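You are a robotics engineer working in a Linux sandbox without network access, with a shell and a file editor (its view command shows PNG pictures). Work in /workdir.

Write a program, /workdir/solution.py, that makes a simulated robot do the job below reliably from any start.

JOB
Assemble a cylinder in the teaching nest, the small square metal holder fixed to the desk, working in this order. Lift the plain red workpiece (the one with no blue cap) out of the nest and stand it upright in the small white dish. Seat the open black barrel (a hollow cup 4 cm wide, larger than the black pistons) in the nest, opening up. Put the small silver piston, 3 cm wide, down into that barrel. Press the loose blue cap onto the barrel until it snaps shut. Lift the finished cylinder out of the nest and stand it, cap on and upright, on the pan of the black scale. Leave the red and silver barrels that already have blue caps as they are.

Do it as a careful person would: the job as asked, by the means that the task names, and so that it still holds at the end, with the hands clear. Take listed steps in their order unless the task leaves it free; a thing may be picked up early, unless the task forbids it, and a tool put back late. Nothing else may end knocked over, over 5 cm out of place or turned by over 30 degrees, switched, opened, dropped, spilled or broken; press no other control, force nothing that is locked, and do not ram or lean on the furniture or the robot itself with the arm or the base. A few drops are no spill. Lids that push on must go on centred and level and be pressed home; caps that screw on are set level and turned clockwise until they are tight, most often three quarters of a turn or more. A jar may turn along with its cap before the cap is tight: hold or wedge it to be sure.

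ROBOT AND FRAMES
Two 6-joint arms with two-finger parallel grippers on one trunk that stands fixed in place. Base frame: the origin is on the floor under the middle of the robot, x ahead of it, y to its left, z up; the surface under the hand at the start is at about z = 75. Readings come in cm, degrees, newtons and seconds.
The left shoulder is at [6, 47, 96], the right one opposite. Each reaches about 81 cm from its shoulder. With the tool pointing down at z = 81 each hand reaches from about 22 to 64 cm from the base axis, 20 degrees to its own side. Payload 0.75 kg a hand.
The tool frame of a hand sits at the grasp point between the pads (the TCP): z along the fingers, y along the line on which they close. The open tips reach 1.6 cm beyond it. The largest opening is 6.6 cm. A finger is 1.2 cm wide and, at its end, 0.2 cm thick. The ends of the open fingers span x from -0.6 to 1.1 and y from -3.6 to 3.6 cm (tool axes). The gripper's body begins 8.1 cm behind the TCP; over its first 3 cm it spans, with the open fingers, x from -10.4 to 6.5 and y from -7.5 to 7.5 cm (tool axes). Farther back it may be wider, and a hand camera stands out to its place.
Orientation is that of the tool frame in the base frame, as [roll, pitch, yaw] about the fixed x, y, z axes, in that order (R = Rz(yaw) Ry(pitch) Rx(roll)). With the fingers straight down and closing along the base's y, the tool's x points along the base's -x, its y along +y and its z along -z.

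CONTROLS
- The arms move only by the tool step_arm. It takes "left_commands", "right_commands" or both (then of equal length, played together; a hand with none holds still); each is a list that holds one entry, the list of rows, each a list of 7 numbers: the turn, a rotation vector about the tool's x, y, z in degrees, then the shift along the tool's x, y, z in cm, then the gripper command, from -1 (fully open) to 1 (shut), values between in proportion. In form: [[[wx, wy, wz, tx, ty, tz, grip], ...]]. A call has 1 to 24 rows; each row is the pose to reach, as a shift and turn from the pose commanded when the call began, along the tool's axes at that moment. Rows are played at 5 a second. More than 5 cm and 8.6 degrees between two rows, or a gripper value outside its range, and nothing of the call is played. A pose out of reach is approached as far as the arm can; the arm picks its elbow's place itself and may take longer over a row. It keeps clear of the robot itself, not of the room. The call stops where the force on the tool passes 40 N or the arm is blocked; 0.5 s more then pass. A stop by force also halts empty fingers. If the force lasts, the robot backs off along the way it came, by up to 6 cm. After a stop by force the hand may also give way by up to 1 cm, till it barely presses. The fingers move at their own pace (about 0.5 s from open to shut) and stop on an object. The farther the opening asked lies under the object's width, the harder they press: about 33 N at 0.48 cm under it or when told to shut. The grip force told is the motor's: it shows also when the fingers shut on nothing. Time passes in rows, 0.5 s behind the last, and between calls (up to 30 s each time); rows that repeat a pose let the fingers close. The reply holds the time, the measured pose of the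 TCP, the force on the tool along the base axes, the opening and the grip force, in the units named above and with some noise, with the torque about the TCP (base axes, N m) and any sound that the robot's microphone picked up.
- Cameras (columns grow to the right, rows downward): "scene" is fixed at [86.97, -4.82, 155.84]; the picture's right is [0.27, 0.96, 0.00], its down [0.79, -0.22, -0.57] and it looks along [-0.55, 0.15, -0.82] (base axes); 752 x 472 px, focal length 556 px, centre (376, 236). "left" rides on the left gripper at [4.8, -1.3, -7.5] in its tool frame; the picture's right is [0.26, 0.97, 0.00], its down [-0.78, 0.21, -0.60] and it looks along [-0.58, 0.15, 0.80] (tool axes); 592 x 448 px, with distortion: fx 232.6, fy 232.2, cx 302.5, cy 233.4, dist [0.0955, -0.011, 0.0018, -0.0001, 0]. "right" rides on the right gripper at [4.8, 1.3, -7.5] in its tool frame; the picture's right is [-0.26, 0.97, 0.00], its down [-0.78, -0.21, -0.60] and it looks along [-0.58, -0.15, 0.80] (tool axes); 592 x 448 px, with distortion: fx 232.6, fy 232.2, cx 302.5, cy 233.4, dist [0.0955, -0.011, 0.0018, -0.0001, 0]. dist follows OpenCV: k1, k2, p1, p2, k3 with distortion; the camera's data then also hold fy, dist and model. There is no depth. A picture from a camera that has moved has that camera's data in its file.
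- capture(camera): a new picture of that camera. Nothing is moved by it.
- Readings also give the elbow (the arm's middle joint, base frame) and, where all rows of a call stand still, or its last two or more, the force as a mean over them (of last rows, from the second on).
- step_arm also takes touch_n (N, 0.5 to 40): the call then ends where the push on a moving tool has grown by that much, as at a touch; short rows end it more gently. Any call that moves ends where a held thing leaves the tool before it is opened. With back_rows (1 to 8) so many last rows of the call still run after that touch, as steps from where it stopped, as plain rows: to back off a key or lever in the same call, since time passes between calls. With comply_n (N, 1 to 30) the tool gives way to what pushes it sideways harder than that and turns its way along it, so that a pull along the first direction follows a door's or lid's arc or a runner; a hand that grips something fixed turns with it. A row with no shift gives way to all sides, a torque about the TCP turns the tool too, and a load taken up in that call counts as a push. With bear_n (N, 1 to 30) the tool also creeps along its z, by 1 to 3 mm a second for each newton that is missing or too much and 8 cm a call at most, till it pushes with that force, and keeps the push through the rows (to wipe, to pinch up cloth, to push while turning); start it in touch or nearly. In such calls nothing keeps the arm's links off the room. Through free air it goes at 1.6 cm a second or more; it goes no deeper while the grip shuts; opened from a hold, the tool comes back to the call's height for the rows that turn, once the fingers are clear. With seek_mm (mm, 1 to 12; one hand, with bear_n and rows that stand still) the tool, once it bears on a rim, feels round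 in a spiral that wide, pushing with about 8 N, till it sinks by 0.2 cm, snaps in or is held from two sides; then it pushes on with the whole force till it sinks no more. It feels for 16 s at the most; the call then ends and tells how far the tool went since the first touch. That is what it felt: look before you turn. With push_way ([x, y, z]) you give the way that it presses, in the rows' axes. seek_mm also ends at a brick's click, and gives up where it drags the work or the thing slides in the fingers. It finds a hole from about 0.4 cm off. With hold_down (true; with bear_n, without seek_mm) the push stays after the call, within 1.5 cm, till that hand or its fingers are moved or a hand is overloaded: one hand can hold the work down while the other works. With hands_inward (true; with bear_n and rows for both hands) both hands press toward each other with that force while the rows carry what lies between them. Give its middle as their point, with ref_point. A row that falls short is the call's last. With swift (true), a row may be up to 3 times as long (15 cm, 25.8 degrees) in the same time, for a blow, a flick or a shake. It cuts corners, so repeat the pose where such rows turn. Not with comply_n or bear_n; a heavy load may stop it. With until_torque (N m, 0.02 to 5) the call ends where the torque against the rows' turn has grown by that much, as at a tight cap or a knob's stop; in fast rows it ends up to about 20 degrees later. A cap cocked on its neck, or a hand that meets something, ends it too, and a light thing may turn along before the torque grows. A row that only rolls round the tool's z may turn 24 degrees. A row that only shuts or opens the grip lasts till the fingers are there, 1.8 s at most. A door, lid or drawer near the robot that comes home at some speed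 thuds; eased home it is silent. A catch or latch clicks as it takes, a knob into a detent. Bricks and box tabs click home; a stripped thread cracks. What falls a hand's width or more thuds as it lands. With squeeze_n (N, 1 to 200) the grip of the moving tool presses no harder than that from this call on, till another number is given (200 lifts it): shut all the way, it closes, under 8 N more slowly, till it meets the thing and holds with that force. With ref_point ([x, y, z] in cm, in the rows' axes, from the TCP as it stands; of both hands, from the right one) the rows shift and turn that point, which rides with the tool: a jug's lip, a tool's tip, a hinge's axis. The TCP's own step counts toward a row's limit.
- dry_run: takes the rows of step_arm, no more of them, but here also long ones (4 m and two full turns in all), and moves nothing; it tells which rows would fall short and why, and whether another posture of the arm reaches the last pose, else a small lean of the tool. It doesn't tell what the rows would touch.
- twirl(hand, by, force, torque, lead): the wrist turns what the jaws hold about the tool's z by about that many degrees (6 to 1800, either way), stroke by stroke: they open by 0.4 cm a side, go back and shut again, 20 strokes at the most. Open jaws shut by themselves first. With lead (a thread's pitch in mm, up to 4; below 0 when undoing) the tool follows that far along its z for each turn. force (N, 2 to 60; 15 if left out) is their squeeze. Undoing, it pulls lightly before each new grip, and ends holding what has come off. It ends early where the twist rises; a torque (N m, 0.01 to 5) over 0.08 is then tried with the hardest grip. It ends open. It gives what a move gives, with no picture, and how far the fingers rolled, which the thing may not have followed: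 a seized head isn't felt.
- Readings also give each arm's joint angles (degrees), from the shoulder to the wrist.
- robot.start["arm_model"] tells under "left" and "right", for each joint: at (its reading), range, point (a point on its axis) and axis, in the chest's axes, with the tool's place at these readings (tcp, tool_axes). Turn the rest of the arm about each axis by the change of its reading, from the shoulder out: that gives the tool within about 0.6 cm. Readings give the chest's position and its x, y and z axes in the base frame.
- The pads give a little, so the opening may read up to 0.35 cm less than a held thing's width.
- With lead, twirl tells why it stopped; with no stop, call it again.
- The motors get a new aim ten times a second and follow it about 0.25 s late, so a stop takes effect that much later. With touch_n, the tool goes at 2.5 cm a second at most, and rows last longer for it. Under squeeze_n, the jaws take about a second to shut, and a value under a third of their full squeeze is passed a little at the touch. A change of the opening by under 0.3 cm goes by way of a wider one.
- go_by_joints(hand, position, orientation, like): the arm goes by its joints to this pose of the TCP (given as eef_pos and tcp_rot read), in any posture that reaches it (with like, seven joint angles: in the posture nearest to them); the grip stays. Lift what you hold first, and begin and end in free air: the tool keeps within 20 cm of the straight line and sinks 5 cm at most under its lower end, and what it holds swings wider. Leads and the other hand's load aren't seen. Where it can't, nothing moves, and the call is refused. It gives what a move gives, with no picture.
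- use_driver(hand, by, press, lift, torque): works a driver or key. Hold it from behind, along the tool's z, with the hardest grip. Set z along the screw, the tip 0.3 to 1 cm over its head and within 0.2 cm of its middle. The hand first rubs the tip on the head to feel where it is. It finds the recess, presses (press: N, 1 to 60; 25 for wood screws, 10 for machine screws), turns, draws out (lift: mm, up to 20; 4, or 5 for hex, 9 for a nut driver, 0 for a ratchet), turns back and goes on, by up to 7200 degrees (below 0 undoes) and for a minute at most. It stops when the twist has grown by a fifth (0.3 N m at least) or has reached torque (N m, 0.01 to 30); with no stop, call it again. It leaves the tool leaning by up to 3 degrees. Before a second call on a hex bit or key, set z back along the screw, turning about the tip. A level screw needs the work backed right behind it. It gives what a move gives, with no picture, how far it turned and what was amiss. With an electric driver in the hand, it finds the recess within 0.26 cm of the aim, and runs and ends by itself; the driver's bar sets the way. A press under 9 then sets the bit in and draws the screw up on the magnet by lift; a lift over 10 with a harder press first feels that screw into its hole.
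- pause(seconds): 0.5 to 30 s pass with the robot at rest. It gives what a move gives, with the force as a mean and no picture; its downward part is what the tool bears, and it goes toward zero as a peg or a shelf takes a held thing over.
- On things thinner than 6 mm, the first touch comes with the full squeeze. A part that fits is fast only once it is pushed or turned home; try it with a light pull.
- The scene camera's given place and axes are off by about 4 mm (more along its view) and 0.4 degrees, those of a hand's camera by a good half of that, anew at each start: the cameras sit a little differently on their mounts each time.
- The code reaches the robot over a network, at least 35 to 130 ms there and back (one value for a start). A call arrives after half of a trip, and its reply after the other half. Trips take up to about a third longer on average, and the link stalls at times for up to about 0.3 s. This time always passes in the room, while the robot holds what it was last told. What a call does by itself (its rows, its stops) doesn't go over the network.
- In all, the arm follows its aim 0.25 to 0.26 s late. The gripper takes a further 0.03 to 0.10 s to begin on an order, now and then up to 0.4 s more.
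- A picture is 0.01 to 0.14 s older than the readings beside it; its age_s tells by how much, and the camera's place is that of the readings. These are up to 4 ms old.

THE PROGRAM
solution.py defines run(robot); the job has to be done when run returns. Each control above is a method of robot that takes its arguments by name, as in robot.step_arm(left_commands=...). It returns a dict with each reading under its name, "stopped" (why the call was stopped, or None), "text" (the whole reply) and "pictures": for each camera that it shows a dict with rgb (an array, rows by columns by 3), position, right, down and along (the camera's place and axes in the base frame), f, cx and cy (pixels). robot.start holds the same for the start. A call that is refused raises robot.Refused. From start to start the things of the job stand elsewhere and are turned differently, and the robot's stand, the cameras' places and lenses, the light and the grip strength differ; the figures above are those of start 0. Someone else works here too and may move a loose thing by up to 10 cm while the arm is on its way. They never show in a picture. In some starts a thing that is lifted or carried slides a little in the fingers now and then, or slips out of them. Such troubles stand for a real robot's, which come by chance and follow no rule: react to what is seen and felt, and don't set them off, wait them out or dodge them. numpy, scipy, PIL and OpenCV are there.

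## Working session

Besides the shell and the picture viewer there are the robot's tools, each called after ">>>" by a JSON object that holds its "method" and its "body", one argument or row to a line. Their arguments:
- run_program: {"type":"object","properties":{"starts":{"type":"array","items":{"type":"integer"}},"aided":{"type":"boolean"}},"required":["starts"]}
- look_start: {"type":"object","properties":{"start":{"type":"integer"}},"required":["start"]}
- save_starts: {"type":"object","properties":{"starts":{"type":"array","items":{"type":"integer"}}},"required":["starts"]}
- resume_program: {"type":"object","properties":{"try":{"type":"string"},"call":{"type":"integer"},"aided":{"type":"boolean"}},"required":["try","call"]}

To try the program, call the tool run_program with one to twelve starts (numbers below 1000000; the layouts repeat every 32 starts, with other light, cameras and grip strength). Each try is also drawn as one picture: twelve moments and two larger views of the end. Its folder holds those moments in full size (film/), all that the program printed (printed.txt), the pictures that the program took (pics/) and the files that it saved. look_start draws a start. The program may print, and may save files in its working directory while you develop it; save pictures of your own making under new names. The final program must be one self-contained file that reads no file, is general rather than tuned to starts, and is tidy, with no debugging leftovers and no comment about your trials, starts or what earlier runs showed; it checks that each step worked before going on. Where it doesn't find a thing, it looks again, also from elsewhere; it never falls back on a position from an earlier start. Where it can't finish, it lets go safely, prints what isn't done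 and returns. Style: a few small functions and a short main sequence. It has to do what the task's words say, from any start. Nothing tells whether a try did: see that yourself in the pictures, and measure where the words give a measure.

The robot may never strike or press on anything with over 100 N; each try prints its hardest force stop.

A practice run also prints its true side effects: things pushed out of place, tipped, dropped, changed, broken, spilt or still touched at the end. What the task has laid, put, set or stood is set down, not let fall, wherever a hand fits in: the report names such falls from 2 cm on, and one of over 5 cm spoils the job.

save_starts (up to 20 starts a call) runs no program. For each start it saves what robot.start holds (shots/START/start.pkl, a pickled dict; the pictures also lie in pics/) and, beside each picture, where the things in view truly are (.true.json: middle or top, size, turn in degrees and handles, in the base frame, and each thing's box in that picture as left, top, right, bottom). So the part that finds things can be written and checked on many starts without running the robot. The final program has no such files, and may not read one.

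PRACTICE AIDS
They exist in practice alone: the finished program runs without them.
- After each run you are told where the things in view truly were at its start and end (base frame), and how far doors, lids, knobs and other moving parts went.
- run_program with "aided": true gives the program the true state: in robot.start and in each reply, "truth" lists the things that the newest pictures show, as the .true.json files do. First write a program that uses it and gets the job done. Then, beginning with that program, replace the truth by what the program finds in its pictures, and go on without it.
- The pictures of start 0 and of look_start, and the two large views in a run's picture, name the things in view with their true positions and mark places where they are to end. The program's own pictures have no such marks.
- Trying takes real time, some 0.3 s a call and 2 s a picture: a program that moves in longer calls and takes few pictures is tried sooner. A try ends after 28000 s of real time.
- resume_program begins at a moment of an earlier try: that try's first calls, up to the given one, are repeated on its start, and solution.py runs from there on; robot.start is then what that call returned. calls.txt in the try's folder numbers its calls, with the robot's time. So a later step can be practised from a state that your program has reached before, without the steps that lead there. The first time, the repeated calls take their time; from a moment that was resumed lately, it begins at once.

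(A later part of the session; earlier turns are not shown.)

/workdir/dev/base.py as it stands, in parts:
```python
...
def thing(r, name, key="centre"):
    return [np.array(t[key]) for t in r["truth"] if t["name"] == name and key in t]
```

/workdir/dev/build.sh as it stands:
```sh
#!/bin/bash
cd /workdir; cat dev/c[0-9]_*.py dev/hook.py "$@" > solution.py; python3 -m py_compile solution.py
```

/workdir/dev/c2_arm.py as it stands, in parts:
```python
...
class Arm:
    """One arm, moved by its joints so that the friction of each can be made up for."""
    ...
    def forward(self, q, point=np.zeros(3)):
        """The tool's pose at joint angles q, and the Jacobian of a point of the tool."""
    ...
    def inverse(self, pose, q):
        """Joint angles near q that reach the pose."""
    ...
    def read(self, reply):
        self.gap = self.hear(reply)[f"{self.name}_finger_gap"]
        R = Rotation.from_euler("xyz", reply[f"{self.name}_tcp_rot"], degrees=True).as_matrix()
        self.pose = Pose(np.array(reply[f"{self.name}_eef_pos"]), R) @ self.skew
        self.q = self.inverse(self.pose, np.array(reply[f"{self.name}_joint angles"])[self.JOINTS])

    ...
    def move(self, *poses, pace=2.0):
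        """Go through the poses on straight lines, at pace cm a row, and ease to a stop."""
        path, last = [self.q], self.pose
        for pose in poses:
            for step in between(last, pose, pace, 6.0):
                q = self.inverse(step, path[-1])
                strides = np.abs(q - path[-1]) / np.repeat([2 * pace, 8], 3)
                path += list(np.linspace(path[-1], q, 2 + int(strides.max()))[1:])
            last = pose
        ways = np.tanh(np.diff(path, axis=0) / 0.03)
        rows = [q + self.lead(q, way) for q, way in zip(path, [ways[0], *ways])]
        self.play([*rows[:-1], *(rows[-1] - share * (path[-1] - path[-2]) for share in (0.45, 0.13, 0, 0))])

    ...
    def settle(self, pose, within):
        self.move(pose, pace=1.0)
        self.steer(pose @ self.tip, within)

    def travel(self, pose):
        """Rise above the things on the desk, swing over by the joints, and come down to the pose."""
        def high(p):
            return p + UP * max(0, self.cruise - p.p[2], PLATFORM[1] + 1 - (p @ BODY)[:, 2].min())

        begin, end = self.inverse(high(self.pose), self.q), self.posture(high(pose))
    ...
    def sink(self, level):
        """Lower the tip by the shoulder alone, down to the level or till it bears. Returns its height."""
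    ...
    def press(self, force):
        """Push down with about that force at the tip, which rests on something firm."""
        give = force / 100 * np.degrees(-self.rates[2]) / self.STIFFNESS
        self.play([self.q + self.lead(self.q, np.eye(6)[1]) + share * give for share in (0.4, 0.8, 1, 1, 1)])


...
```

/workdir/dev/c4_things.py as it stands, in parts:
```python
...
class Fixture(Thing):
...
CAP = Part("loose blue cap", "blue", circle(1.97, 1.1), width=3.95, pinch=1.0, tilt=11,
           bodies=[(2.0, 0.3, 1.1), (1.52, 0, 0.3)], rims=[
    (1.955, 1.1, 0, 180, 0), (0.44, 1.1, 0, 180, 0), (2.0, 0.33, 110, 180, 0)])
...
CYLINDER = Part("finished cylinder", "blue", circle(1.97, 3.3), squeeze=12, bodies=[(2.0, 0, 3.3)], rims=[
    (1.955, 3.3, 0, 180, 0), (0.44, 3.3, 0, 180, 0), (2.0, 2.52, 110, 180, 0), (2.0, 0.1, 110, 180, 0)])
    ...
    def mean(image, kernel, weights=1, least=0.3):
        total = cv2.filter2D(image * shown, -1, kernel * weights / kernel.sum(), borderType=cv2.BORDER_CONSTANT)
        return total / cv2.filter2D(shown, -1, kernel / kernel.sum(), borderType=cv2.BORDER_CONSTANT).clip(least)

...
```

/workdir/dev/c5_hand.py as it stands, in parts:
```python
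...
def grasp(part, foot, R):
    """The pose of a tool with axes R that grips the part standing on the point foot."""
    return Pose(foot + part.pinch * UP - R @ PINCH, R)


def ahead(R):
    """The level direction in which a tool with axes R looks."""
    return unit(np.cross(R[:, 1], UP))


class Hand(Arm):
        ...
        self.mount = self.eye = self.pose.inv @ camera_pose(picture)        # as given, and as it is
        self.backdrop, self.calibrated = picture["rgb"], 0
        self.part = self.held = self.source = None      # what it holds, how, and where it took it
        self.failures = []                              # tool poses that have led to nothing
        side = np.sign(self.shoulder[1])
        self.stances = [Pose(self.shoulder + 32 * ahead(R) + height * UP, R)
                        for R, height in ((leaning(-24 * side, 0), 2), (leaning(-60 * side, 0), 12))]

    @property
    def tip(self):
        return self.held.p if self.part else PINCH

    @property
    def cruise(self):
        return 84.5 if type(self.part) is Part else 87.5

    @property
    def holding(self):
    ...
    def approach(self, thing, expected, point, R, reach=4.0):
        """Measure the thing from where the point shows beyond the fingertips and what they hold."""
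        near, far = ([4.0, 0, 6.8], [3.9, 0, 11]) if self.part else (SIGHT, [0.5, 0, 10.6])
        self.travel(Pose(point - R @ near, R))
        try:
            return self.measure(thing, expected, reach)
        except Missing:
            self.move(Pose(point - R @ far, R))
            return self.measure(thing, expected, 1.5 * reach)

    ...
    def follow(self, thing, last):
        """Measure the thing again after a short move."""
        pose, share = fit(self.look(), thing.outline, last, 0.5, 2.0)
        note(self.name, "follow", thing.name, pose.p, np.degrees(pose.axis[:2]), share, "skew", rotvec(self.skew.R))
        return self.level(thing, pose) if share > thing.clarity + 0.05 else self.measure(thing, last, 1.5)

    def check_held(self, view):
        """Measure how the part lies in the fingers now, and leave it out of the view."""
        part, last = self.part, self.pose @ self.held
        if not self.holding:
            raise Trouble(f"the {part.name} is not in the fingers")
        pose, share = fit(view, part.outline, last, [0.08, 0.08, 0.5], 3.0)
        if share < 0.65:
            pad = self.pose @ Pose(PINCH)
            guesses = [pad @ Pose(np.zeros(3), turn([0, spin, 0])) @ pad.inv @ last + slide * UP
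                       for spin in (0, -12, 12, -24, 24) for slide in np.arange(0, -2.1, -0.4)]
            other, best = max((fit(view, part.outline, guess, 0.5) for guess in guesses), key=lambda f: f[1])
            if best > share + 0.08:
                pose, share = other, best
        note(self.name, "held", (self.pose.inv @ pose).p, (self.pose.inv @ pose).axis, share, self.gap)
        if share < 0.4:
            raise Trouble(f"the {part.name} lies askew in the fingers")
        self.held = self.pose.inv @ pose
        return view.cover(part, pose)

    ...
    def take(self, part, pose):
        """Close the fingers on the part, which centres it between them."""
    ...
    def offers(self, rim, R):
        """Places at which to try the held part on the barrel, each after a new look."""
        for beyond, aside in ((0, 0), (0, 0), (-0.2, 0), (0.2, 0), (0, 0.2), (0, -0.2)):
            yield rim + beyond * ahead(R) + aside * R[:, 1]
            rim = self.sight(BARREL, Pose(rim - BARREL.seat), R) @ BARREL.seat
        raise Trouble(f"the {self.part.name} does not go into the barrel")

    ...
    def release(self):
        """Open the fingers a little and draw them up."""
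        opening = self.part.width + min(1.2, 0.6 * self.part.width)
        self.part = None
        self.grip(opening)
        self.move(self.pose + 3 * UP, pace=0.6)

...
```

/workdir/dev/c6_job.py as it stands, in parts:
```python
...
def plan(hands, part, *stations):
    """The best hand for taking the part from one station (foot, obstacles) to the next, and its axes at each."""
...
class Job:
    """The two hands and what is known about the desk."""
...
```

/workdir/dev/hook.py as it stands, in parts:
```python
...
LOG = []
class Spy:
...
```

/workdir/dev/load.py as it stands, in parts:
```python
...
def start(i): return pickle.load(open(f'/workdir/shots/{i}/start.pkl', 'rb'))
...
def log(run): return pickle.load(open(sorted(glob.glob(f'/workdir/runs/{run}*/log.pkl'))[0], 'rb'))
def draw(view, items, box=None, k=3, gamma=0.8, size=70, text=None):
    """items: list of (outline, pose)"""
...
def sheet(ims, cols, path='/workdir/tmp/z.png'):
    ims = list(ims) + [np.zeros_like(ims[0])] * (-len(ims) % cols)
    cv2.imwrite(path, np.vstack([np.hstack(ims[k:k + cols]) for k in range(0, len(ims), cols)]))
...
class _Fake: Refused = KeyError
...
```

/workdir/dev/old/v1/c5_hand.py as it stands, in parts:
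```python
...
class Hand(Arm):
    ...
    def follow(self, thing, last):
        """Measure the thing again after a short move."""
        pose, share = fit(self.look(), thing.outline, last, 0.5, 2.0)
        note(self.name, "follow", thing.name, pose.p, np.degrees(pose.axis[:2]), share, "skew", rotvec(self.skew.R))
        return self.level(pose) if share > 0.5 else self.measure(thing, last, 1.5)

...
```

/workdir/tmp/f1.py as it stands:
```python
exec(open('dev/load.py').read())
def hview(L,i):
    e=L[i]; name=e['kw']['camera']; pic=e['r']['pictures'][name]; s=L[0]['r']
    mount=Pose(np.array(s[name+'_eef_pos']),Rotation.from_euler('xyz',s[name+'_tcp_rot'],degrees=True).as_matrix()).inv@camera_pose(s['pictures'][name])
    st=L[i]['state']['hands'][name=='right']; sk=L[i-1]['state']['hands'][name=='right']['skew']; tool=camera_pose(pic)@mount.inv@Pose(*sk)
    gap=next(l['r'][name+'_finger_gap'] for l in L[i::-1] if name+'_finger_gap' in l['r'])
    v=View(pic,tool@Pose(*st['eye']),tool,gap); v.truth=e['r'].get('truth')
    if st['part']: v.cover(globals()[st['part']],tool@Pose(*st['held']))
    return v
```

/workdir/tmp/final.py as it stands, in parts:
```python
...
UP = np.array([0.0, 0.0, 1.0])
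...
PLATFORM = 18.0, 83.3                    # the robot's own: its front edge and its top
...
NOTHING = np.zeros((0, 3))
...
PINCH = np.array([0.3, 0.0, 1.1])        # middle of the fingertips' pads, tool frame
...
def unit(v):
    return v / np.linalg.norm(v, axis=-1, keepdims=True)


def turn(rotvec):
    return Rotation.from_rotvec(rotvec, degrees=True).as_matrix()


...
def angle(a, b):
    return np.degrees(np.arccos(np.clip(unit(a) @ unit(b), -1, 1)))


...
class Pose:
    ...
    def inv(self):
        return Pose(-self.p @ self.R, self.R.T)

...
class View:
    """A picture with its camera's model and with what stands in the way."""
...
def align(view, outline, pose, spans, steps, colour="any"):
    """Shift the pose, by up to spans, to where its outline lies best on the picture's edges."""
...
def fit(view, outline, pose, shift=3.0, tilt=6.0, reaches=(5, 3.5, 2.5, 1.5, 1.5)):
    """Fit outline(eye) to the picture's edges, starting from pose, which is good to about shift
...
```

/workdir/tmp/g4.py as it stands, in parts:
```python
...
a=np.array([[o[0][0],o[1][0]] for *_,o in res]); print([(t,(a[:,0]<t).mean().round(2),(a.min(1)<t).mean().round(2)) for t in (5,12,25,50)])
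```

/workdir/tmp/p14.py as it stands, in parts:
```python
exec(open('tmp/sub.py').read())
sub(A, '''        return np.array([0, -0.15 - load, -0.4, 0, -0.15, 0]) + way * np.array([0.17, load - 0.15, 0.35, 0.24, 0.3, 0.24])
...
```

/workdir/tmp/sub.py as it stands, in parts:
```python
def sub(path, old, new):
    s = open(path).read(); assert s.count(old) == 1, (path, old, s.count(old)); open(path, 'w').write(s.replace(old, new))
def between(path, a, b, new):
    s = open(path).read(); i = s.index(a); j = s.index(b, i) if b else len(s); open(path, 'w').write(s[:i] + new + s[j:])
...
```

```bash
cd /workdir && cat > tmp/q7.py <<'EOF'
exec(open('tmp/f1.py').read())
import random
data=[]
for d in sorted(glob.glob('runs/03[34]_start*')+glob.glob('runs/040_start*')):
    L=pickle.load(open(d+'/log.pkl','rb'))
    for i,e in enumerate(L):
        if e['call']=='capture' and e['kw']['camera']!='scene' and 'state' in e:
            k=e['kw']['camera']=='right'; a,b=L[i-1]['state']['hands'][k],e['state']['hands'][k]
            if a['part'] and b['part']:
                v=hview(L,i)
                data.append(dict(run=d[5:],i=i,pic=v.picture,pose=(v.pose.p,v.pose.R),tool=(v.tool.p,v.tool.R),gap=v.gap,part=a['part'],before=a['held'],after=b['held'],truth=v.truth))
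pickle.dump(data,open('tmp/held.pkl','wb')); print(len(data))
EOF
python3 tmp/q7.py; cat > tmp/q8.py <<'EOF'
exec(open('dev/load.py').read())
data=pickle.load(open('tmp/held.pkl','rb'))
def V(d): return View(d['pic'],Pose(*d['pose']),Pose(*d['tool']),d['gap'])
if __name__=='__main__':
    ims=[]
    for d in data:
        if (d['run'],d['i']) in (('040_start24',154),('040_start24',170),('040_start24',175),('034_start112',60)):
            v=V(d); P=globals()[d['part']]
            ims.append(draw(v,[(P.outline,v.tool@Pose(*d['before'])),(P.outline,v.tool@Pose(*d['after']))],size=100,k=2,text=f"{d['run']} {d['i']}"))
    sheet(ims,4,'tmp/v.png')
    for P in ('WORKPIECE','BARREL','PISTON','CAP','CYLINDER'):
        D=np.array([np.r_[d['after'][0]-d['before'][0],angle(d['after'][1][:,2],d['before'][1][:,2])] for d in data if d['part']==P])
        print(P,len(D)); print(np.percentile(D,[0,2,50,98,100],axis=0).T)
EOF
python3 tmp/q8.py
```

```text
518
WORKPIECE 120
[[-0.12 -0.07  0.    0.1   0.16]
 [-0.02 -0.02 -0.    0.01  0.02]
 [-0.06 -0.03  0.    0.07  0.17]
 [ 0.02  0.02  0.1   0.45  0.79]]
BARREL 114
[[-0.15 -0.09  0.    0.11  0.26]
 [-0.08 -0.02 -0.    0.01  0.01]
 [-0.16 -0.05 -0.01  0.13  0.61]
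 [ 0.01  0.01  0.17  1.05  1.56]]
PISTON 110
[[-0.1  -0.08  0.    0.11  0.28]
 [-0.05 -0.02  0.    0.02  0.03]
 [-0.11 -0.09 -0.    0.08  0.22]
 [ 0.02  0.03  0.19  1.32  2.98]]
CAP 116
[[-0.14 -0.08 -0.    0.27  1.23]
 [-0.07 -0.02 -0.    0.01  0.07]
 [-0.06 -0.02  0.    0.2   1.19]
 [ 0.    0.01  0.11  1.36 32.48]]
CYLINDER 58
[[-0.18 -0.1   0.01  0.2   0.21]
 [-0.07 -0.06 -0.    0.02  0.04]
 [-0.12 -0.08 -0.    0.14  0.17]
 [ 0.02  0.03  0.15  1.27  1.7 ]]
```

View /workdir/tmp/v.png

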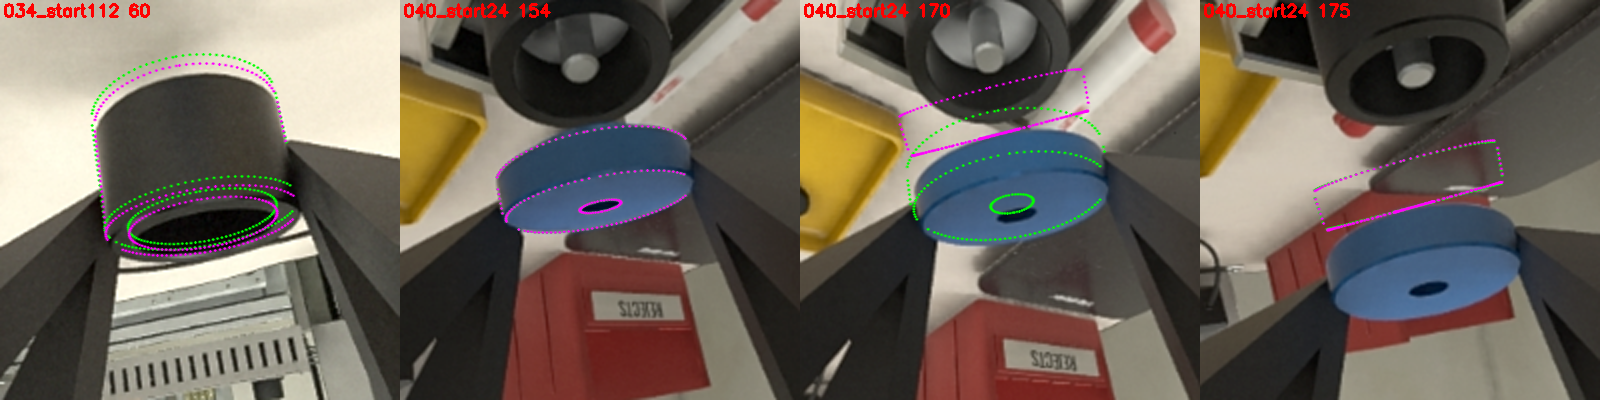

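```bash
cd /workdir && cat > tmp/q9.py <<'EOF'
__name__='x'; exec(open('tmp/q8.py').read())
import collections
from multiprocessing import Pool
def old(view,part,last):
    pose, share = fit(view, part.outline, last, [0.08, 0.08, 0.5], 3.0)
    if share < 0.65:
        pad = view.tool @ Pose(PINCH)
        guesses = [pad @ Pose(np.zeros(3), turn([0, spin, 0])) @ pad.inv @ last + slide * UP
                   for spin in (0, -12, 12, -24, 24) for slide in np.arange(0, -2.1, -0.4)]
        other, best = max((fit(view, part.outline, guess, 0.5) for guess in guesses), key=lambda f: f[1])
        if best > share + 0.08: pose, share = other, best
    return pose,share
def new(view,part,last,gate=0.65,spins=(0,-8,8,-16,16,-24,24)):
    pose, share = fit(view, part.outline, last, [0.08, 0.08, 0.5], 3.0)
    if share < gate:
        pad = view.tool @ Pose(PINCH)
        guesses = [align(view,part.outline,pad @ Pose(np.zeros(3), turn([0, spin, 0])) @ pad.inv @ last - 0.5*UP,(0.6,0.6,1.5),(0.15,0.15,0.15))
                   for spin in spins]
        other, best = max((fit(view, part.outline, guess, 0.5) for guess in guesses), key=lambda f: f[1])
        if best > share + 0.08: pose, share = other, best
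    return pose,share
def up(view,part,last):
    pose, share = fit(view, part.outline, last, [0.08, 0.08, 0.5], 3.0)
    if share < 0.65:
        pad = view.tool @ Pose(PINCH)
        guesses = [pad @ Pose(np.zeros(3), turn([0, spin, 0])) @ pad.inv @ last + slide * UP
                   for spin in (0, -12, 12, -24, 24) for slide in np.arange(0.9, -2.1, -0.3)]
        other, best = max((fit(view, part.outline, guess, 0.5) for guess in guesses), key=lambda f: f[1])
        if best > share + 0.08: pose, share = other, best
    return pose,share
M=dict(old=old,up=up,new=new)
def job(k):
    d=data[k]; v=V(d); P=globals()[d['part']]; true=v.tool@Pose(*d['after']); rng=np.random.default_rng(k)
    t,s=fit(v,P.outline,true,[0.08,0.08,0.5],3.0)
    if s<0.62: return None
    pad=v.tool@Pose(PINCH)
    sh=np.clip(rng.normal(0,0.3,3),-0.7,0.7)*[1,0.1,1]
    last=pad@Pose(sh,turn([0,rng.normal(0,7),0]))@pad.inv@true+UP*rng.uniform(0,1.5)*(rng.random()<0.3)
    out={}
    for n,f in M.items():
        t0=time.time(); p,s=f(v,P,last); out[n]=(np.linalg.norm(p.p-t.p),angle(p.axis,t.axis),s,time.time()-t0)
    return d['part'],out
if 1:
    with Pool(2) as pool: R=[r for r in pool.map(job,range(0,len(data),2)) if r]
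    pickle.dump(R,open('tmp/q9.pkl','wb'))
    for n in M:
        for P in ('WORKPIECE','BARREL','PISTON','CAP','CYLINDER'):
            A=np.array([o[n] for p,o in R if p==P]); bad=(A[:,0]>0.25)|(A[:,1]>5)
            print(n,P,len(A),'bad',bad.sum(),'shares of bad',np.sort(A[bad,2])[::-1][:9],'min good',A[~bad,2].min().round(2),'t',A[:,3].max().round(1))
EOF
OMP_NUM_THREADS=1 OPENBLAS_NUM_THREADS=1 timeout 570 python3 tmp/q9.py
```

```text
Traceback (most recent call last):
  File "/workdir/tmp/q9.py", line 44, in <module>
    with Pool(2) as pool: R=[r for r in pool.map(job,range(0,len(data),2)) if r]
                                        ~~~~~~~~^^^^^^^^^^^^^^^^^^^^^^^^^^
_pickle.PicklingError: Can't pickle <function job at 0x7febd5bbd440>: import of module 'x' failed
```

```bash
cd /workdir && sed -i "1s/.*/exec(open('tmp\/q8.py').read().split('if __name__')[0])/" tmp/q9.py && OMP_NUM_THREADS=1 OPENBLAS_NUM_THREADS=1 timeout 570 python3 tmp/q9.py 2>&1 | tail -20
```

```text
    t0=time.time(); p,s=f(v,P,last); out[n]=(np.linalg.norm(p.p-t.p),angle(p.axis,t.axis),s,time.time()-t0)
                        ~^^^^^^^^^^
  File "/workdir/tmp/q9.py", line 17, in new
    guesses = [align(view,part.outline,pad @ Pose(np.zeros(3), turn([0, spin, 0])) @ pad.inv @ last - 0.5*UP,(0.6,0.6,1.5),(0.15,0.15,0.15))
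                                       ~~~~~~~~~~~~~~~~~~~~~~~~~~~~~~~~~~~~~~~~~~~~~~~~~~~~~~~~~~~~~^~~~~~~~
TypeError: unsupported operand type(s) for -: 'Pose' and 'float'
"""

The above exception was the direct cause of the following exception:

Traceback (most recent call last):
  File "/workdir/tmp/q9.py", line 44, in <module>
    with Pool(2) as pool: R=[r for r in pool.map(job,range(0,len(data),2)) if r]
                                        ~~~~~~~~^^^^^^^^^^^^^^^^^^^^^^^^^^
TypeError: unsupported operand type(s) for -: 'Pose' and 'float'
```

```bash
cd /workdir && sed -i "s/@ last - 0.5\*UP/@ last + -0.5*UP/" tmp/q9.py && OMP_NUM_THREADS=1 OPENBLAS_NUM_THREADS=1 timeout 570 python3 tmp/q9.py 2>&1 | tail -20
```

```text
old WORKPIECE 60 bad 7 shares of bad [0.55 0.46 0.4  0.39 0.38 0.28 0.24] min good 0.51 t 1.5
old BARREL 57 bad 6 shares of bad [0.46 0.44 0.43 0.41 0.39 0.32] min good 0.35 t 1.8
old PISTON 55 bad 15 shares of bad [0.73 0.69 0.63 0.54 0.41 0.38 0.36 0.36 0.35] min good 0.76 t 1.6
old CAP 56 bad 4 shares of bad [0.66 0.49 0.33 0.29] min good 0.58 t 1.3
old CYLINDER 29 bad 5 shares of bad [0.44 0.39 0.37 0.35 0.29] min good 0.38 t 1.5
up WORKPIECE 60 bad 1 shares of bad [0.55] min good 0.67 t 2.5
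up BARREL 57 bad 1 shares of bad [0.71] min good 0.66 t 2.7
up PISTON 55 bad 3 shares of bad [0.77 0.73 0.43] min good 0.69 t 2.1
up CAP 56 bad 1 shares of bad [0.66] min good 0.76 t 2.2
up CYLINDER 29 bad 0 shares of bad [] min good 0.65 t 2.5
new WORKPIECE 60 bad 1 shares of bad [0.61] min good 0.59 t 1.1
new BARREL 57 bad 0 shares of bad [] min good 0.66 t 1.2
new PISTON 55 bad 1 shares of bad [0.73] min good 0.76 t 1.0
new CAP 56 bad 1 shares of bad [0.66] min good 0.76 t 1.0
new CYLINDER 29 bad 0 shares of bad [] min good 0.65 t 1.2
```

```bash
cd /workdir && python3 - <<'EOF'
s=open('tmp/q9.py').read()
s=s.replace("M=dict(old=old,up=up,new=new)","M=dict(g8=lambda *a:new(*a,gate=0.8),plain=None)")
s=s.replace("p,s=f(v,P,last);","p,s=f(v,P,last) if f else new(v,P,v.tool@Pose(*d['before']),gate=0.8);")
s=s.replace("range(0,len(data),2)","range(0,len(data))").replace("rng=np.random.default_rng(k)","rng=np.random.default_rng(k+(k%2)*1000)")
open('tmp/q10.py','w').write(s)
EOF
OMP_NUM_THREADS=1 OPENBLAS_NUM_THREADS=1 timeout 570 python3 tmp/q10.py 2>&1 | tail -20
```

```text
g8 WORKPIECE 120 bad 2 shares of bad [0.61 0.52] min good 0.59 t 1.1
g8 BARREL 114 bad 1 shares of bad [0.39] min good 0.64 t 1.2
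g8 PISTON 110 bad 2 shares of bad [0.83 0.82] min good 0.76 t 1.1
g8 CAP 112 bad 0 shares of bad [] min good 0.85 t 1.0
g8 CYLINDER 58 bad 0 shares of bad [] min good 0.7 t 1.2
plain WORKPIECE 120 bad 0 shares of bad [] min good 0.67 t 1.1
plain BARREL 114 bad 0 shares of bad [] min good 0.64 t 1.3
plain PISTON 110 bad 0 shares of bad [] min good 0.79 t 0.8
plain CAP 112 bad 0 shares of bad [] min good 0.85 t 0.7
plain CYLINDER 58 bad 0 shares of bad [] min good 0.7 t 0.9
```

```bash
cd /workdir && cat > tmp/q11.py <<'EOF'
exec(open('tmp/f1.py').read())
for d in sorted(glob.glob('runs/03[345]_start*')+glob.glob('runs/040_start*')):
    L=pickle.load(open(d+'/log.pkl','rb')); N=open(d+'/notes.txt').read().split('\n')
    last=None; out=[]
    for n,line in enumerate(N):
        m=re.match(r'\[(\d+)\] (\w+) (?:follow|measure) black barrel \[(.*?)\] \[(.*?)\] (\S+)',line)
        if m: last=m
        if ' slide ' in line and ' slide ' not in N[n-1] and last:
            i=int(last[1]); v=hview(L,i); st=L[i]['state']['hands'][last[2]=='right']
            cap=v.tool@Pose(*st['held']); bar=np.array(last[3].split(),float)
            T=v.truth; tb=[np.array(t['centre']) for t in T if t['name']=='black cylinder barrel' and 'centre' in t]; tc=[np.array(t['centre']) for t in T if t['name']=='blue barrel cap' and 'centre' in t]
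            if not tb or not tc: continue
            tc=min(tc,key=lambda c:np.linalg.norm(c-cap.p))
            err=(cap@[0,0,0.55]-(bar+1.25*UP))-(tc-tb[0]); f=ahead(v.tool.R)
            rest=[l for l in N[n:n+14] if 'press' in l or 'slide' in l]
            k=next((j for j,l in enumerate(rest) if 'snap' in l),None)
            sl=[np.array(re.search(r'slide \[(.*?)\]',l)[1].split(),float) for l in rest[:3]]
            print(d[5:].ljust(13),last[2][0],'err',np.array([err@f,err@v.tool.R[:,1],err[2]]),'tilt',last[4].strip(),last[5],'slide',np.array([[s@f,s@v.tool.R[:,1],s[2]] for s in sl])[[0,2]].ravel(),'snap',k)
EOF
python3 tmp/q11.py | cut -c1-150
```

```text
033_start1    r err [-0.14 -0.05  0.14] tilt 0.73 -0.05 0.69 slide [-0.28  0.06  0.3   0.23  0.07  0.35] snap 3
033_start109  r err [-0.11  0.03  0.11] tilt 0.23 0.4 0.68 slide [-0.11  0.01  0.2   0.35 -0.01  0.13] snap 3
033_start110  r err [-0.   -0.02  0.  ] tilt 0.51 0.38 0.65 slide [-0.13 -0.06  0.02  0.17 -0.05  0.  ] snap 3
033_start111  r err [-0.07 -0.07  0.13] tilt 0.39 0.13 0.6 slide [-0.12 -0.03  0.18  0.16 -0.    0.22] snap 3
033_start112  r err [-0.19  0.03  0.18] tilt 0.23 -0.18 0.69 slide [-0.25 -0.    0.19  0.17  0.02  0.19] snap 3
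033_start113  r err [-0.13 -0.    0.09] tilt 0.57 0.34 0.65 slide [ 0.04 -0.06  0.06  0.31 -0.11 -0.  ] snap 2
033_start114  r err [-0.1  -0.05  0.1 ] tilt 0.57 0.53 0.66 slide [-0.2   0.02  0.13  0.18 -0.03  0.1 ] snap 2
033_start115  r err [-0.08 -0.04 -0.01] tilt 0.49 0.45 0.56 slide [-0.15  0.02  0.12  0.28  0.03  0.11] snap 3
033_start128  r err [ 0.11 -0.01 -0.08] tilt 0.11 1.71 0.54 slide [-0.13  0.03  0.06  0.26  0.09  0.02] snap 3
033_start129  r err [-0.06 -0.11  0.12] tilt 0.69 0.01 0.63 slide [-0.16  0.02  0.19  0.11  0.02  0.21] snap 3
033_start130  r err [-0.1  -0.06  0.19] tilt 0.76 -0.39 0.63 slide [-0.26 -0.17  0.27  0.21 -0.2   0.23] snap 3
033_start98   r err [-0.07 -0.01  0.07] tilt 0.15 0.69 0.67 slide [-0.01 -0.05  0.17  0.17  0.02  0.16] snap 2
034_start110  r err [-0.08 -0.04  0.05] tilt 0.4  0.28 0.62 slide [-0.32 -0.03  0.06  0.18 -0.14 -0.13] snap 1
034_start112  r err [-0.11 -0.08  0.15] tilt 0.42 -0.16 0.67 slide [-0.23  0.02  0.14  0.17  0.06  0.13] snap 3
034_start131  r err [-0.12 -0.11  0.25] tilt 0.86 -0.19 0.63 slide [-0.12 -0.07  0.26  0.12 -0.13  0.31] snap 3
034_start132  r err [-0.09 -0.03 -0.02] tilt -0.51  0.85 0.56 slide [-0.18  0.02  0.11  0.34  0.1   0.21] snap 3
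034_start133  r err [-0.1   0.03 -0.07] tilt 0.13 0.56 0.59 slide [-0.26 -0.1   0.12  0.16 -0.    0.05] snap 1
034_start134  r err [-0.07 -0.1   0.07] tilt 1.13 0.6 0.65 slide [-0.15 -0.05  0.08  0.2   0.03  0.04] snap 2
034_start135  r err [ 0.02 -0.13 -0.01] tilt 0.63 0.85 0.54 slide [-0.11 -0.05  0.03  0.17 -0.12  0.03] snap 3
034_start136  r err [-0.07  0.07  0.04] tilt 0.39 0.78 0.71 slide [-0.15  0.02  0.05  0.04 -0.01  0.05] snap None
034_start137  r err [-0.12  0.04  0.25] tilt 1.27 -0.03 0.62 slide [-0.15  0.02  0.25  0.18 -0.    0.25] snap 1
034_start138  r err [-0.03 -0.11  0.08] tilt -0.07  0.69 0.68 slide [-0.1  -0.05  0.08  0.19 -0.11  0.05] snap 2
034_start139  r err [-0.1   0.04 -0.02] tilt 0.23 0.65 0.58 slide [-0.1  -0.03 -0.06  0.2  -0.05  0.  ] snap None
034_start140  r err [-0.12  0.    0.22] tilt 1.04 0.07 0.58 slide [-0.18 -0.03  0.28  0.07  0.03  0.31] snap 4
034_start140  r err [-0.02  0.02  0.24] tilt 1.77 0.36 0.63 slide [-0.16 -0.01  0.31  0.24  0.01  0.32] snap 0
035_start142  r err [-0.08 -0.09 -0.02] tilt 0.68 0.38 0.63 slide [-0.19 -0.05 -0.    0.15 -0.01  0.  ] snap 2
035_start143  r err [-0.05 -0.07  0.06] tilt 0.16 0.87 0.63 slide [-0.27 -0.02  0.07  0.12  0.02  0.12] snap 3
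035_start146  r err [-0.09 -0.07  0.11] tilt 0.26 -0.15 0.57 slide [-0.23 -0.03  0.12  0.33 -0.22  0.03] snap 2
035_start147  r err [ 0.02 -0.04  0.03] tilt 0.45 1.11 0.64 slide [-0.29  0.04  0.12  0.22  0.09  0.09] snap 3
035_start160  r err [-0.02  0.01 -0.02] tilt 0.06 1.55 0.67 slide [-0.21 -0.06  0.09  0.24  0.02  0.05] snap 3
035_start164  r err [ 0.09  0.06 -0.06] tilt 0.03 1.38 0.59 slide [-0.1   0.09  0.05  0.44  0.11  0.07] snap 3
040_start21   r err [-0.05 -0.05  0.08] tilt 0.63 0.29 0.73 slide [-0.16 -0.07  0.16  0.16 -0.08  0.1 ] snap 2
040_start24   r err [ 0.11 -0.03 -0.03] tilt 0.54 1.5 0.62 slide [-0.11  0.07  0.03  0.2   0.01 -0.01] snap None
040_start24   r err [ 0.25 -0.1  -1.95] tilt -1.75 -2.46 0.65 slide [-0.34  0.07 -1.34  0.15 -0.12 -1.36] snap 3
040_start26   r err [ 0.1   0.03 -0.04] tilt 0.55 1.67 0.56 slide [-0.19  0.08  0.01  0.19  0.04 -0.05] snap 3
```

```bash
cd /workdir && for r in 034_start136 034_start139 034_start140; do echo $r; grep "slide\|press\|TROUBLE\|insert" runs/$r/notes.txt; done; for r in runs/03[0-5]_start* runs/02[35]_start*; do echo -n "$(basename $r):$(grep -c ' insert ' $r/notes.txt)/$(( $(grep -c ' slide ' $r/notes.txt) / 3 )) "; done
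```

```text
034_start136
[106] insert [ 0.05  0.   -1.17]
[139] slide [-0.12 -0.09  0.05] []
[140] slide [0.02 0.02 0.06] []
[141] slide [0.03 0.02 0.05] []
034_start139
[101] insert [ 0.01 -0.1  -1.14]
[138] slide [-0.05 -0.09 -0.06] []
[139] slide [ 0.08  0.05 -0.05] []
[140] slide [0.17 0.11 0.  ] []
034_start140
[51] TROUBLE the black barrel is not at [ 51.  -18.7  74.7]
[121] insert [-0.09 -0.07 -1.19]
[153] slide [-0.09 -0.16  0.28] []
[154] slide [-0.05  0.    0.29] []
[155] slide [0.02 0.07 0.31] []
[164] press 8 [ 0.07  0.07 -0.08] []
[165] press 16 [ 0.    0.02 -0.16] ['snap']
[170] TROUBLE the cap has not snapped shut
[203] slide [-0.09 -0.13  0.31] ['snap', 'pop']
[204] slide [-0.02 -0.02  0.28] ['snap', 'pop']
[205] slide [0.15 0.19 0.32] ['snap', 'pop']
[211] press 8 [-0.01 -0.14 -0.26] ['snap', 'pop', 'snap']
030_start64:0/0 030_start65:1/1 030_start66:1/1 030_start67:0/0 030_start68:1/2 030_start69:0/0 030_start70:0/0 030_start71:1/1 030_start72:1/1 030_start73:0/0 030_start74:1/1 030_start75:0/0 031_start102:2/1 031_start76:0/0 031_start77:0/0 031_start78:0/0 031_start79:1/1 031_start80:0/0 031_start81:0/0 031_start82:1/1 031_start83:0/0 031_start96:1/1 031_start97:0/0 031_start98:0/0 032_start100:1/1 032_start101:1/1 032_start102:1/1 032_start103:1/1 032_start104:1/1 032_start105:1/1 032_start106:1/1 032_start107:1/1 032_start108:1/1 032_start81:1/1 032_start98:1/1 032_start99:1/1 033_start1:1/1 033_start109:1/1 033_start110:1/1 033_start111:1/1 033_start112:1/1 033_start113:1/1 033_start114:1/1 033_start115:1/1 033_start128:1/1 033_start129:1/1 033_start130:1/1 033_start98:1/1 034_start110:1/1 034_start112:1/1 034_start131:1/1 034_start132:1/1 034_start133:1/1 034_start134:1/1 034_start135:1/1 034_start136:1/1 034_start137:1/1 034_start138:1/1 034_start139:1/1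 034_start140:1/2 035_start141:0/0 035_start142:1/1 035_start143:1/1 035_start144:0/0 035_start145:0/0 035_start146:1/1 035_start147:1/1 035_start160:1/1 035_start161:0/0 035_start162:0/0 035_start163:0/0 035_start164:1/1 023_start1:1/1 023_start10:1/1 023_start11:1/1 023_start12:1/1 023_start13:1/1 023_start14:1/1 023_start2:1/1 023_start4:1/1 023_start6:1/1 023_start7:1/1 023_start8:1/1 023_start9:1/1 025_start0:1/0 025_start1:1/1 025_start15:1/1 025_start16:1/1 025_start17:1/1 025_start18:1/1 025_start19:1/1 025_start2:1/1 025_start3:1/1 025_start6:1/1 025_start7:1/1 025_start8:1/1 
```

```bash
cd /workdir && cat > tmp/q12.py <<'EOF'
exec(open('dev/load.py').read())
for d in ['runs/039_start26']+sorted(glob.glob('runs/03[345]_start*')+glob.glob('runs/040_start*')):
    L=pickle.load(open(d+'/log.pkl','rb')); N=open(d+'/notes.txt').read()
    ds=[]; last=None
    for l in L:
        T=l['r'].get('truth') or []
        b=[t for t in T if t['name']=='black cylinder barrel' and 'centre' in t]
        c=[t for t in T if t['name']=='blue barrel cap' and 'centre' in t]
        if b and l['call']=='capture':
            for x in c:
                if np.linalg.norm(np.subtract(x['centre'],b[0]['centre']))<2.2: last=x; ds.append(np.linalg.norm(np.subtract(x['centre'],b[0]['centre'])))
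    if last:
        m=re.search(r'(slide|press \d+) .*snap',N)
        print(d[5:],m and m[1],len(ds),np.mean(ds).round(2),{k:v for k,v in last.items() if k not in('name','box','centre')} if 'start26' in d else last.get('size'))
EOF
python3 tmp/q12.py | cut -c1-220
```

```text
039_start26 None 6 1.7 {'size': [3.9, 3.9, 1.1], 'yaw': -38.0, 'tilt': 0, 'foot_top_z': [81.9, 83.1]}
033_start1 press 8 47 1.59 [3.9, 3.9, 1.1]
033_start109 press 8 9 1.58 [3.9, 3.9, 1.1]
033_start110 press 8 21 1.59 [3.9, 3.9, 1.1]
033_start111 press 8 9 1.58 [3.9, 3.9, 1.1]
033_start112 press 8 24 1.58 [3.9, 3.9, 1.1]
033_start113 slide 9 1.58 [3.9, 3.9, 1.1]
033_start114 slide 11 1.59 [3.9, 3.9, 1.1]
033_start115 press 8 9 1.6 [3.9, 3.9, 1.1]
033_start128 press 8 11 1.58 [3.9, 3.9, 1.1]
033_start129 press 8 11 1.58 [3.9, 3.9, 1.1]
033_start130 press 8 11 1.58 [3.9, 3.9, 1.1]
033_start98 slide 10 1.58 [3.9, 3.9, 1.1]
034_start110 slide 11 1.59 [3.9, 3.9, 1.1]
034_start112 press 8 11 1.58 [3.9, 3.9, 1.1]
034_start131 press 8 11 1.6 [3.9, 3.9, 1.1]
034_start132 press 8 16 1.59 [3.9, 3.9, 1.1]
034_start133 slide 11 1.58 [3.9, 3.9, 1.1]
034_start134 slide 11 1.58 [3.9, 3.9, 1.1]
034_start135 press 8 9 1.59 [3.9, 3.9, 1.1]
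034_start136 None 11 1.58 [3.9, 3.9, 1.1]
034_start137 slide 9 1.58 [3.9, 3.9, 1.1]
034_start138 slide 11 1.59 [3.9, 3.9, 1.1]
034_start139 None 9 1.58 [3.9, 3.9, 1.1]
034_start140 press 16 15 1.63 [3.9, 3.9, 1.1]
035_start142 slide 21 1.59 [3.9, 3.9, 1.1]
035_start143 press 8 18 1.55 [3.9, 3.9, 1.1]
035_start146 slide 20 1.59 [3.9, 3.9, 1.1]
035_start147 press 8 19 1.59 [3.9, 3.9, 1.1]
035_start160 press 8 21 1.55 [3.9, 3.9, 1.1]
035_start164 press 8 30 1.58 [3.9, 3.9, 1.1]
040_start21 slide 11 1.59 [3.9, 3.9, 1.1]
040_start24 press 8 11 1.58 [3.9, 3.9, 1.1]
040_start26 press 8 11 1.58 {'size': [3.9, 3.9, 1.1], 'yaw': -39.0, 'tilt': 0, 'foot_top_z': [79.0, 80.1]}
```

```bash
cd /workdir && cat > dev/e13.py <<'EOF'

def run(robot):
    global NOTES
    NOTES = open("notes.txt", "w")
    np.set_printoptions(suppress=True, precision=2)
    spy = Spy(robot); spy.start = _pk.load(open("/workdir/shots/26/start.pkl", "rb"))
    job = Job(spy); now = spy.pause(seconds=0.5)
    for h in job.hands: h.read(now)
    foot = np.array([57.5, 22.2, 76.8])
    hand, R = plan(job.hands, CYLINDER, (foot, NOTHING))
    def show(text):
        spy.capture(camera="left")
        print(text, [t["centre"] for t in spy.truth if t["name"] in ("black cylinder barrel", "blue barrel cap") and "centre" in t and t["centre"][1] > 15], hand.sounds)
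    pose = hand.approach(CYLINDER, Pose(foot), foot + 3 * UP, R)
    hand.opening = 5.5
    top = replace(CYLINDER, pinch=3.6)
    for height in (3, 1.2, 0):
        hand.settle(grasp(top, pose.p + height * UP, R), 0.15); pose = hand.follow(CYLINDER, pose)
    hand.take(CAP, pose + 2.3 * UP); show("gripped")
    hand.move(hand.pose + 1.0 * UP, pace=0.4); show("lifted")
    hand.sink(70); show("down")
    for force in (8, 16):
        hand.press(force); show(f"pressed {force}")
    hand.release(); show("released")
    _pk.dump(LOG, open("log.pkl", "wb"))
EOF
dev/build.sh dev/e13.py; sed -n '196,222p' runs/036_start26/calls.txt | tr '\n' ';'; python3 - <<'EOF'
import glob,pickle,collections
C=collections.Counter()
for d in glob.glob('runs/0[23]*_start*/log.pkl'):
    for l in pickle.load(open(d,'rb')):
        if l['r'].get('heard'): C[l['call'],str(l['r']['heard'])]+=1
for k,v in C.most_common(): print(v,k)
EOF
```

```text
196 332.8 s step_arm;197 332.8 s capture;198 334.7 s step_arm;199 336.3 s step_arm;200 338.0 s step_arm;201 339.8 s step_arm;202 341.6 s step_arm;203 343.3 s step_arm;204 344.9 s step_arm;205 346.5 s step_arm;206 348.0 s step_arm;207 348.8 s step_arm;208 350.6 s step_arm;209 352.3 s step_arm;210 353.9 s step_arm;211 354.8 s step_arm;212 356.6 s step_arm;213 358.1 s step_arm;214 358.9 s step_arm;215 360.6 s step_arm;216 363.3 s step_arm;217 365.6 s step_arm;218 365.7 s capture;219 372.1 s step_arm;220 373.1 s step_arm;221 373.1 s capture;222 375.5 s capture;105 ('step_arm', 'snap')
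20 ('step_arm', 'thud')
14 ('step_arm', 'pop')
```

>>> {"method": "resume_program", "body": {
  "try": "runs/036_start26",
  "call": 250,
  "aided": true
}}

```text
start 26: the program ran to its end; ended at 462 s after 30 calls; force stops 0; side effects: none; picture: runs/041_start26/film.png
truly, at the start (base frame, cm): red workpiece middle [48.5, 3.5, 80.0], turned -90.0 degrees; white weighing dish top [33.6, 17.8, 75.2], turned -2.0 degrees; black cylinder barrel middle [56.6, -11.0, 76.2], turned 84.0 degrees; teaching nest on the desk top [48.5, 3.5, 78.8], turned -90.0 degrees; silver piston middle [59.7, 1.5, 76.4], turned -90.0 degrees; black cylinder barrel top [56.6, -11.0, 75.3], turned 84.0 degrees; parts scale pan top [58.8, 23.0, 76.8], turned -90.0 degrees; parts scale tare button middle [48.4, 17.5, 76.9], slid to -0.0 (shut 0.0, open 0.2); white weighing dish middle [33.6, 17.8, 75.6], turned -2.0 degrees; parts scale middle [57.0, 23.0, 75.9], turned -90.0 degrees; marker pen middle [54.0, 10.0, 75.9], turned -2.0 degrees; blue barrel cap middle [50.0, -6.0, 77.8], turned -90.0 degrees; silver cylinder barrel middle [50.0, -6.0, 76.2], turned -90.0 degrees; black piston middle [64.3, 1.5, 76.4], turned -90.0 degrees; yellow piston tray middle [62.0, -1.0, 75.8], turned -90.0 degrees; blue barrel cap middle [50.0, -14.0, 77.8], turned -90.0 degrees
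truly, at the end (base frame, cm): red workpiece middle [33.4, 17.7, 76.6], turned -150.0 degrees; white weighing dish top [33.6, 17.7, 75.2], turned -2.0 degrees; black cylinder barrel middle [57.4, 22.2, 78.0], turned 129.0 degrees; teaching nest on the desk top [48.5, 3.5, 78.8], turned -90.0 degrees; silver piston middle [57.4, 22.2, 78.2], turned -79.0 degrees; black cylinder barrel top [57.4, 22.2, 77.1], turned 129.0 degrees; parts scale pan top [58.8, 23.0, 76.8], turned -90.0 degrees; blue barrel cap middle [57.4, 22.3, 79.7], turned -37.0 degrees; parts scale middle [57.0, 23.0, 75.9], turned -90.0 degrees; parts scale tare button middle [48.4, 17.5, 76.9], slid to -0.0 (shut 0.0, open 0.2); marker pen middle [54.0, 10.0, 75.9], turned -2.0 degrees; black piston middle [64.3, 1.5, 76.4], turned -90.0 degrees; yellow piston tray middle [62.0, -1.0, 75.8], turned -90.0 degrees; white weighing dish middle [33.6, 17.7, 75.6], turned -2.0 degrees; reject bin middle [83.0, 25.0, 81.3], turned -90.0 degrees; black piston middle [64.3, -3.5, 76.4], turned -90.0 degrees
truly, parts that move: parts scale tare button slides from 0 (shut) to 2 (open) mm: -0 at the start, -0 to -0 on the way, -0 at the end
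gripped [[57.5, 22.2, 78.0], [57.5, 22.2, 79.7]] []
lifted [[57.3, 22.3, 78.7], [57.4, 22.3, 80.3]] []
down [[57.4, 22.3, 78.0], [57.4, 22.3, 79.7]] []
pressed 8 [[57.4, 22.3, 78.0], [57.4, 22.3, 79.7]] []
pressed 16 [[57.4, 22.3, 78.0], [57.4, 22.3, 79.7]] []
released [[57.4, 22.2, 78.0], [57.4, 22.3, 79.7]] []
```

```bash
cd /workdir; cat > tmp/q13.py <<'EOF'
exec(open('dev/load.py').read())
for s in (21,26,29):
  r=_Fake(); r.start=start(s)
  for n in ('left','right'):
    a=Arm(r,n,[]); print(s,n,'shoulder',a.shoulder,'wrist pts',(a.home.inv@a.points[3:]).round(2).tolist())
W=a.home.inv@a.points[4]
for e in (25,35,40,42,44,46,48,50,55,60):
    q=np.array([40,55,e,0,60,0.]); t=a.forward(q)[0]; print(e,np.linalg.norm(t@W-a.shoulder).round(2),np.linalg.norm(t@[[0,0,-20],[0,0,-26]]-a.shoulder,axis=1))
EOF
python3 tmp/q13.py
```

```text
21 left shoulder [ 6.   46.99 96.  ] wrist pts [[6.01, 7.92, -20.9], [-0.01, -0.01, -19.97], [-0.0, 0.0, -9.5]]
21 right shoulder [  5.98 -47.01  96.  ] wrist pts [[7.68, -6.28, -18.8], [-0.0, 0.01, -19.97], [-0.0, 0.0, -9.5]]
26 left shoulder [ 6.03 46.98 95.99] wrist pts [[8.16, 5.62, -21.29], [-0.01, 0.0, -19.98], [-0.01, 0.01, -9.5]]
26 right shoulder [  6.01 -47.02  95.99] wrist pts [[4.85, -8.54, -18.15], [-0.0, 0.0, -19.97], [0.01, 0.0, -9.5]]
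29 left shoulder [ 5.99 47.01 96.01] wrist pts [[5.81, 8.08, -20.91], [-0.01, -0.0, -19.97], [0.0, 0.0, -9.5]]
29 right shoulder [  5.99 -46.99  96.01] wrist pts [[6.36, -7.69, -20.52], [-0.0, -0.0, -19.98], [0.01, -0.0, -9.5]]
25 60.15 [60.14 58.05]
35 59.29 [59.28 57.71]
40 58.69 [58.68 57.37]
42 58.42 [58.41 57.2 ]
44 58.13 [58.12 57.02]
46 57.82 [57.81 56.82]
48 57.49 [57.49 56.6 ]
50 57.15 [57.15 56.37]
55 56.22 [56.21 55.71]
60 55.18 [55.18 54.94]
```

>>> {"method": "save_starts", "body": {
  "starts": [20,22,23,25,27,28,30,31]
}}

```text
shots/20: start.pkl, pics/000_scene.true.json, pics/000_right.true.json, pics/000_left.true.json
shots/22: start.pkl, pics/000_scene.true.json, pics/000_right.true.json, pics/000_left.true.json
shots/23: start.pkl, pics/000_scene.true.json, pics/000_right.true.json, pics/000_left.true.json
shots/25: start.pkl, pics/000_scene.true.json, pics/000_right.true.json, pics/000_left.true.json
shots/27: start.pkl, pics/000_scene.true.json, pics/000_right.true.json, pics/000_left.true.json
shots/28: start.pkl, pics/000_scene.true.json, pics/000_right.true.json, pics/000_left.true.json
shots/30: start.pkl, pics/000_scene.true.json, pics/000_right.true.json, pics/000_left.true.json
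shots/31: start.pkl, pics/000_scene.true.json, pics/000_right.true.json, pics/000_left.true.json
```

```bash
cd /workdir && python3 - <<'EOF'
exec(open('tmp/sub.py').read())
sub(G,'''BODY = ''','''WRIST = np.array([0.0, 0.0, -20.0])      # where the wrist's axes meet, tool frame
STRETCH = 57.8                           # the farthest that the wrist goes from the shoulder
BODY = ''')
sub(A,'''    @property
    def rates(self):''','''    def eased(self, pose, pivot):
        """The pose, leant about the pivot as far as it takes to keep the elbow bent. With a
        straighter elbow, the joints' friction reads as a force that stops the arm."""
        for _ in range(8):
            wrist = pose @ self.skew.inv @ WRIST
            lean = np.clip(2.4 * (np.linalg.norm(wrist - self.shoulder) - STRETCH), 0, 4)
            R = turn(lean * unit(np.cross(wrist - pivot, self.shoulder - pivot)))
            pose = Pose(pivot + R @ (pose.p - pivot), R @ pose.R)
        return pose

    @property
    def rates(self):''')
sub(A,'''                q = self.inverse(step, path[-1])
''','''                q = self.inverse(self.eased(step, step @ self.tip), path[-1])
''')
sub(A,'''            return p + UP * max(0, self.cruise - p.p[2], PLATFORM[1] + 1 - (p @ BODY)[:, 2].min())
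''','''            p += UP * max(0, self.cruise - p.p[2], PLATFORM[1] + 1 - (p @ BODY)[:, 2].min())
            return self.eased(p, p @ self.tip)
''')
sub(H,'''        self.travel(Pose(point - R @ near, R))
''','''        self.travel(self.eased(Pose(point - R @ near, R), point))
''')
sub(H,'''            self.move(Pose(point - R @ far, R))
''','''            self.move(self.eased(Pose(point - R @ far, R), point))
''')
sub(H,'''if share > thing.clarity + 0.05 else''','''if share > 0.5 else''')
between(H,'''        if share < 0.65:
            pad''','''            other, best =''','''        if share < 0.8:
            pad = self.pose @ Pose(PINCH)
            spun = [pad @ Pose(np.zeros(3), turn([0, spin, 0])) @ pad.inv @ last for spin in range(-24, 25, 8)]
            guesses = [align(view, part.outline, guess + -0.5 * UP, (0.6, 0.6, 1.5), [0.15] * 3) for guess in spun]
''')
sub(H,'''        if share < 0.4:
''','''        if share < 0.5:
''')
sub(H,'''((0, 0), (0, 0), (-0.2, 0), (0.2, 0), (0, 0.2), (0, -0.2))''','''((0, 0), (0.12, 0), (-0.15, 0), (0.2, 0), (0, 0.2), (0, -0.2))''')
EOF
cat tmp/sub.py; grep -n -A12 "if share < 0.8" dev/c5_hand.py; grep -n -A18 "def put_back" dev/c5_hand.py; cat tmp/g1.py | head -40
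```

```text
def sub(path, old, new):
    s = open(path).read(); assert s.count(old) == 1, (path, old, s.count(old)); open(path, 'w').write(s.replace(old, new))
def between(path, a, b, new):
    s = open(path).read(); i = s.index(a); j = s.index(b, i) if b else len(s); open(path, 'w').write(s[:i] + new + s[j:])
G, A, V, T, H, J = ['/workdir/dev/' + n for n in 'c1_geom.py c2_arm.py c3_view.py c4_things.py c5_hand.py c6_job.py'.split()]
129:        if share < 0.8:
130-            pad = self.pose @ Pose(PINCH)
131-            spun = [pad @ Pose(np.zeros(3), turn([0, spin, 0])) @ pad.inv @ last for spin in range(-24, 25, 8)]
132-            guesses = [align(view, part.outline, guess + -0.5 * UP, (0.6, 0.6, 1.5), [0.15] * 3) for guess in spun]
133-            other, best = max((fit(view, part.outline, guess, 0.5) for guess in guesses), key=lambda f: f[1])
134-            if best > share + 0.08:
135-                pose, share = other, best
136-        note(self.name, "held", (self.pose.inv @ pose).p, (self.pose.inv @ pose).axis, share, self.gap)
137-        if share < 0.5:
138-            raise Trouble(f"the {part.name} lies askew in the fingers")
139-        self.held = self.pose.inv @ pose
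140-        return view.cover(part, pose)
141-
265:    def put_back(self):
266-        """Set what the hand still holds down where it was taken, and open the fingers clear of everything."""
267-        if self.part:
268-            self.move(self.pose + 2 * UP)
269-        if self.part and self.gap > 0.3:
270-            pose = self.source @ Pose(-self.held.p)
271-            self.travel(pose + 3 * UP)
272-            try:
273-                self.lower(pose)
274-            finally:
275-                self.release()
276-        self.part = None
277-        if self.pose.p[2] < 83:
278-            self.move(self.pose + (83.5 - self.pose.p[2]) * UP)
279-        self.opening = OPEN
280-
281-    def park(self, stance=0):
282-        """Go out of the way, with open fingers. The first stance leaves the other arm the most room."""
283-        self.put_back()
exec(open('dev/load.py').read())
def note(*a): print('   ',*a)
class Fake: Refused=KeyError
for i in map(int,sys.argv[1:]):
    r=Fake(); r.start=start(i); job=Job(r); t0=time.time(); print(i)
    job.views=lambda: iter([View(r.start['pictures']['scene'])])
    note_=note
    for task,part,base,_ in STEPS:
        try:
            note=lambda *a:None
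            site,around=job.site(base); source,near=job.find(part) if part is not CYLINDER else (Pose(job.nest),NOTHING)
            note=note_
            plan(job.hands,part,(source.p,near),(site@base.seat,around))
        except Trouble as e: print('   !',e)
    print('   %.0fs'%(time.time()-t0))
```

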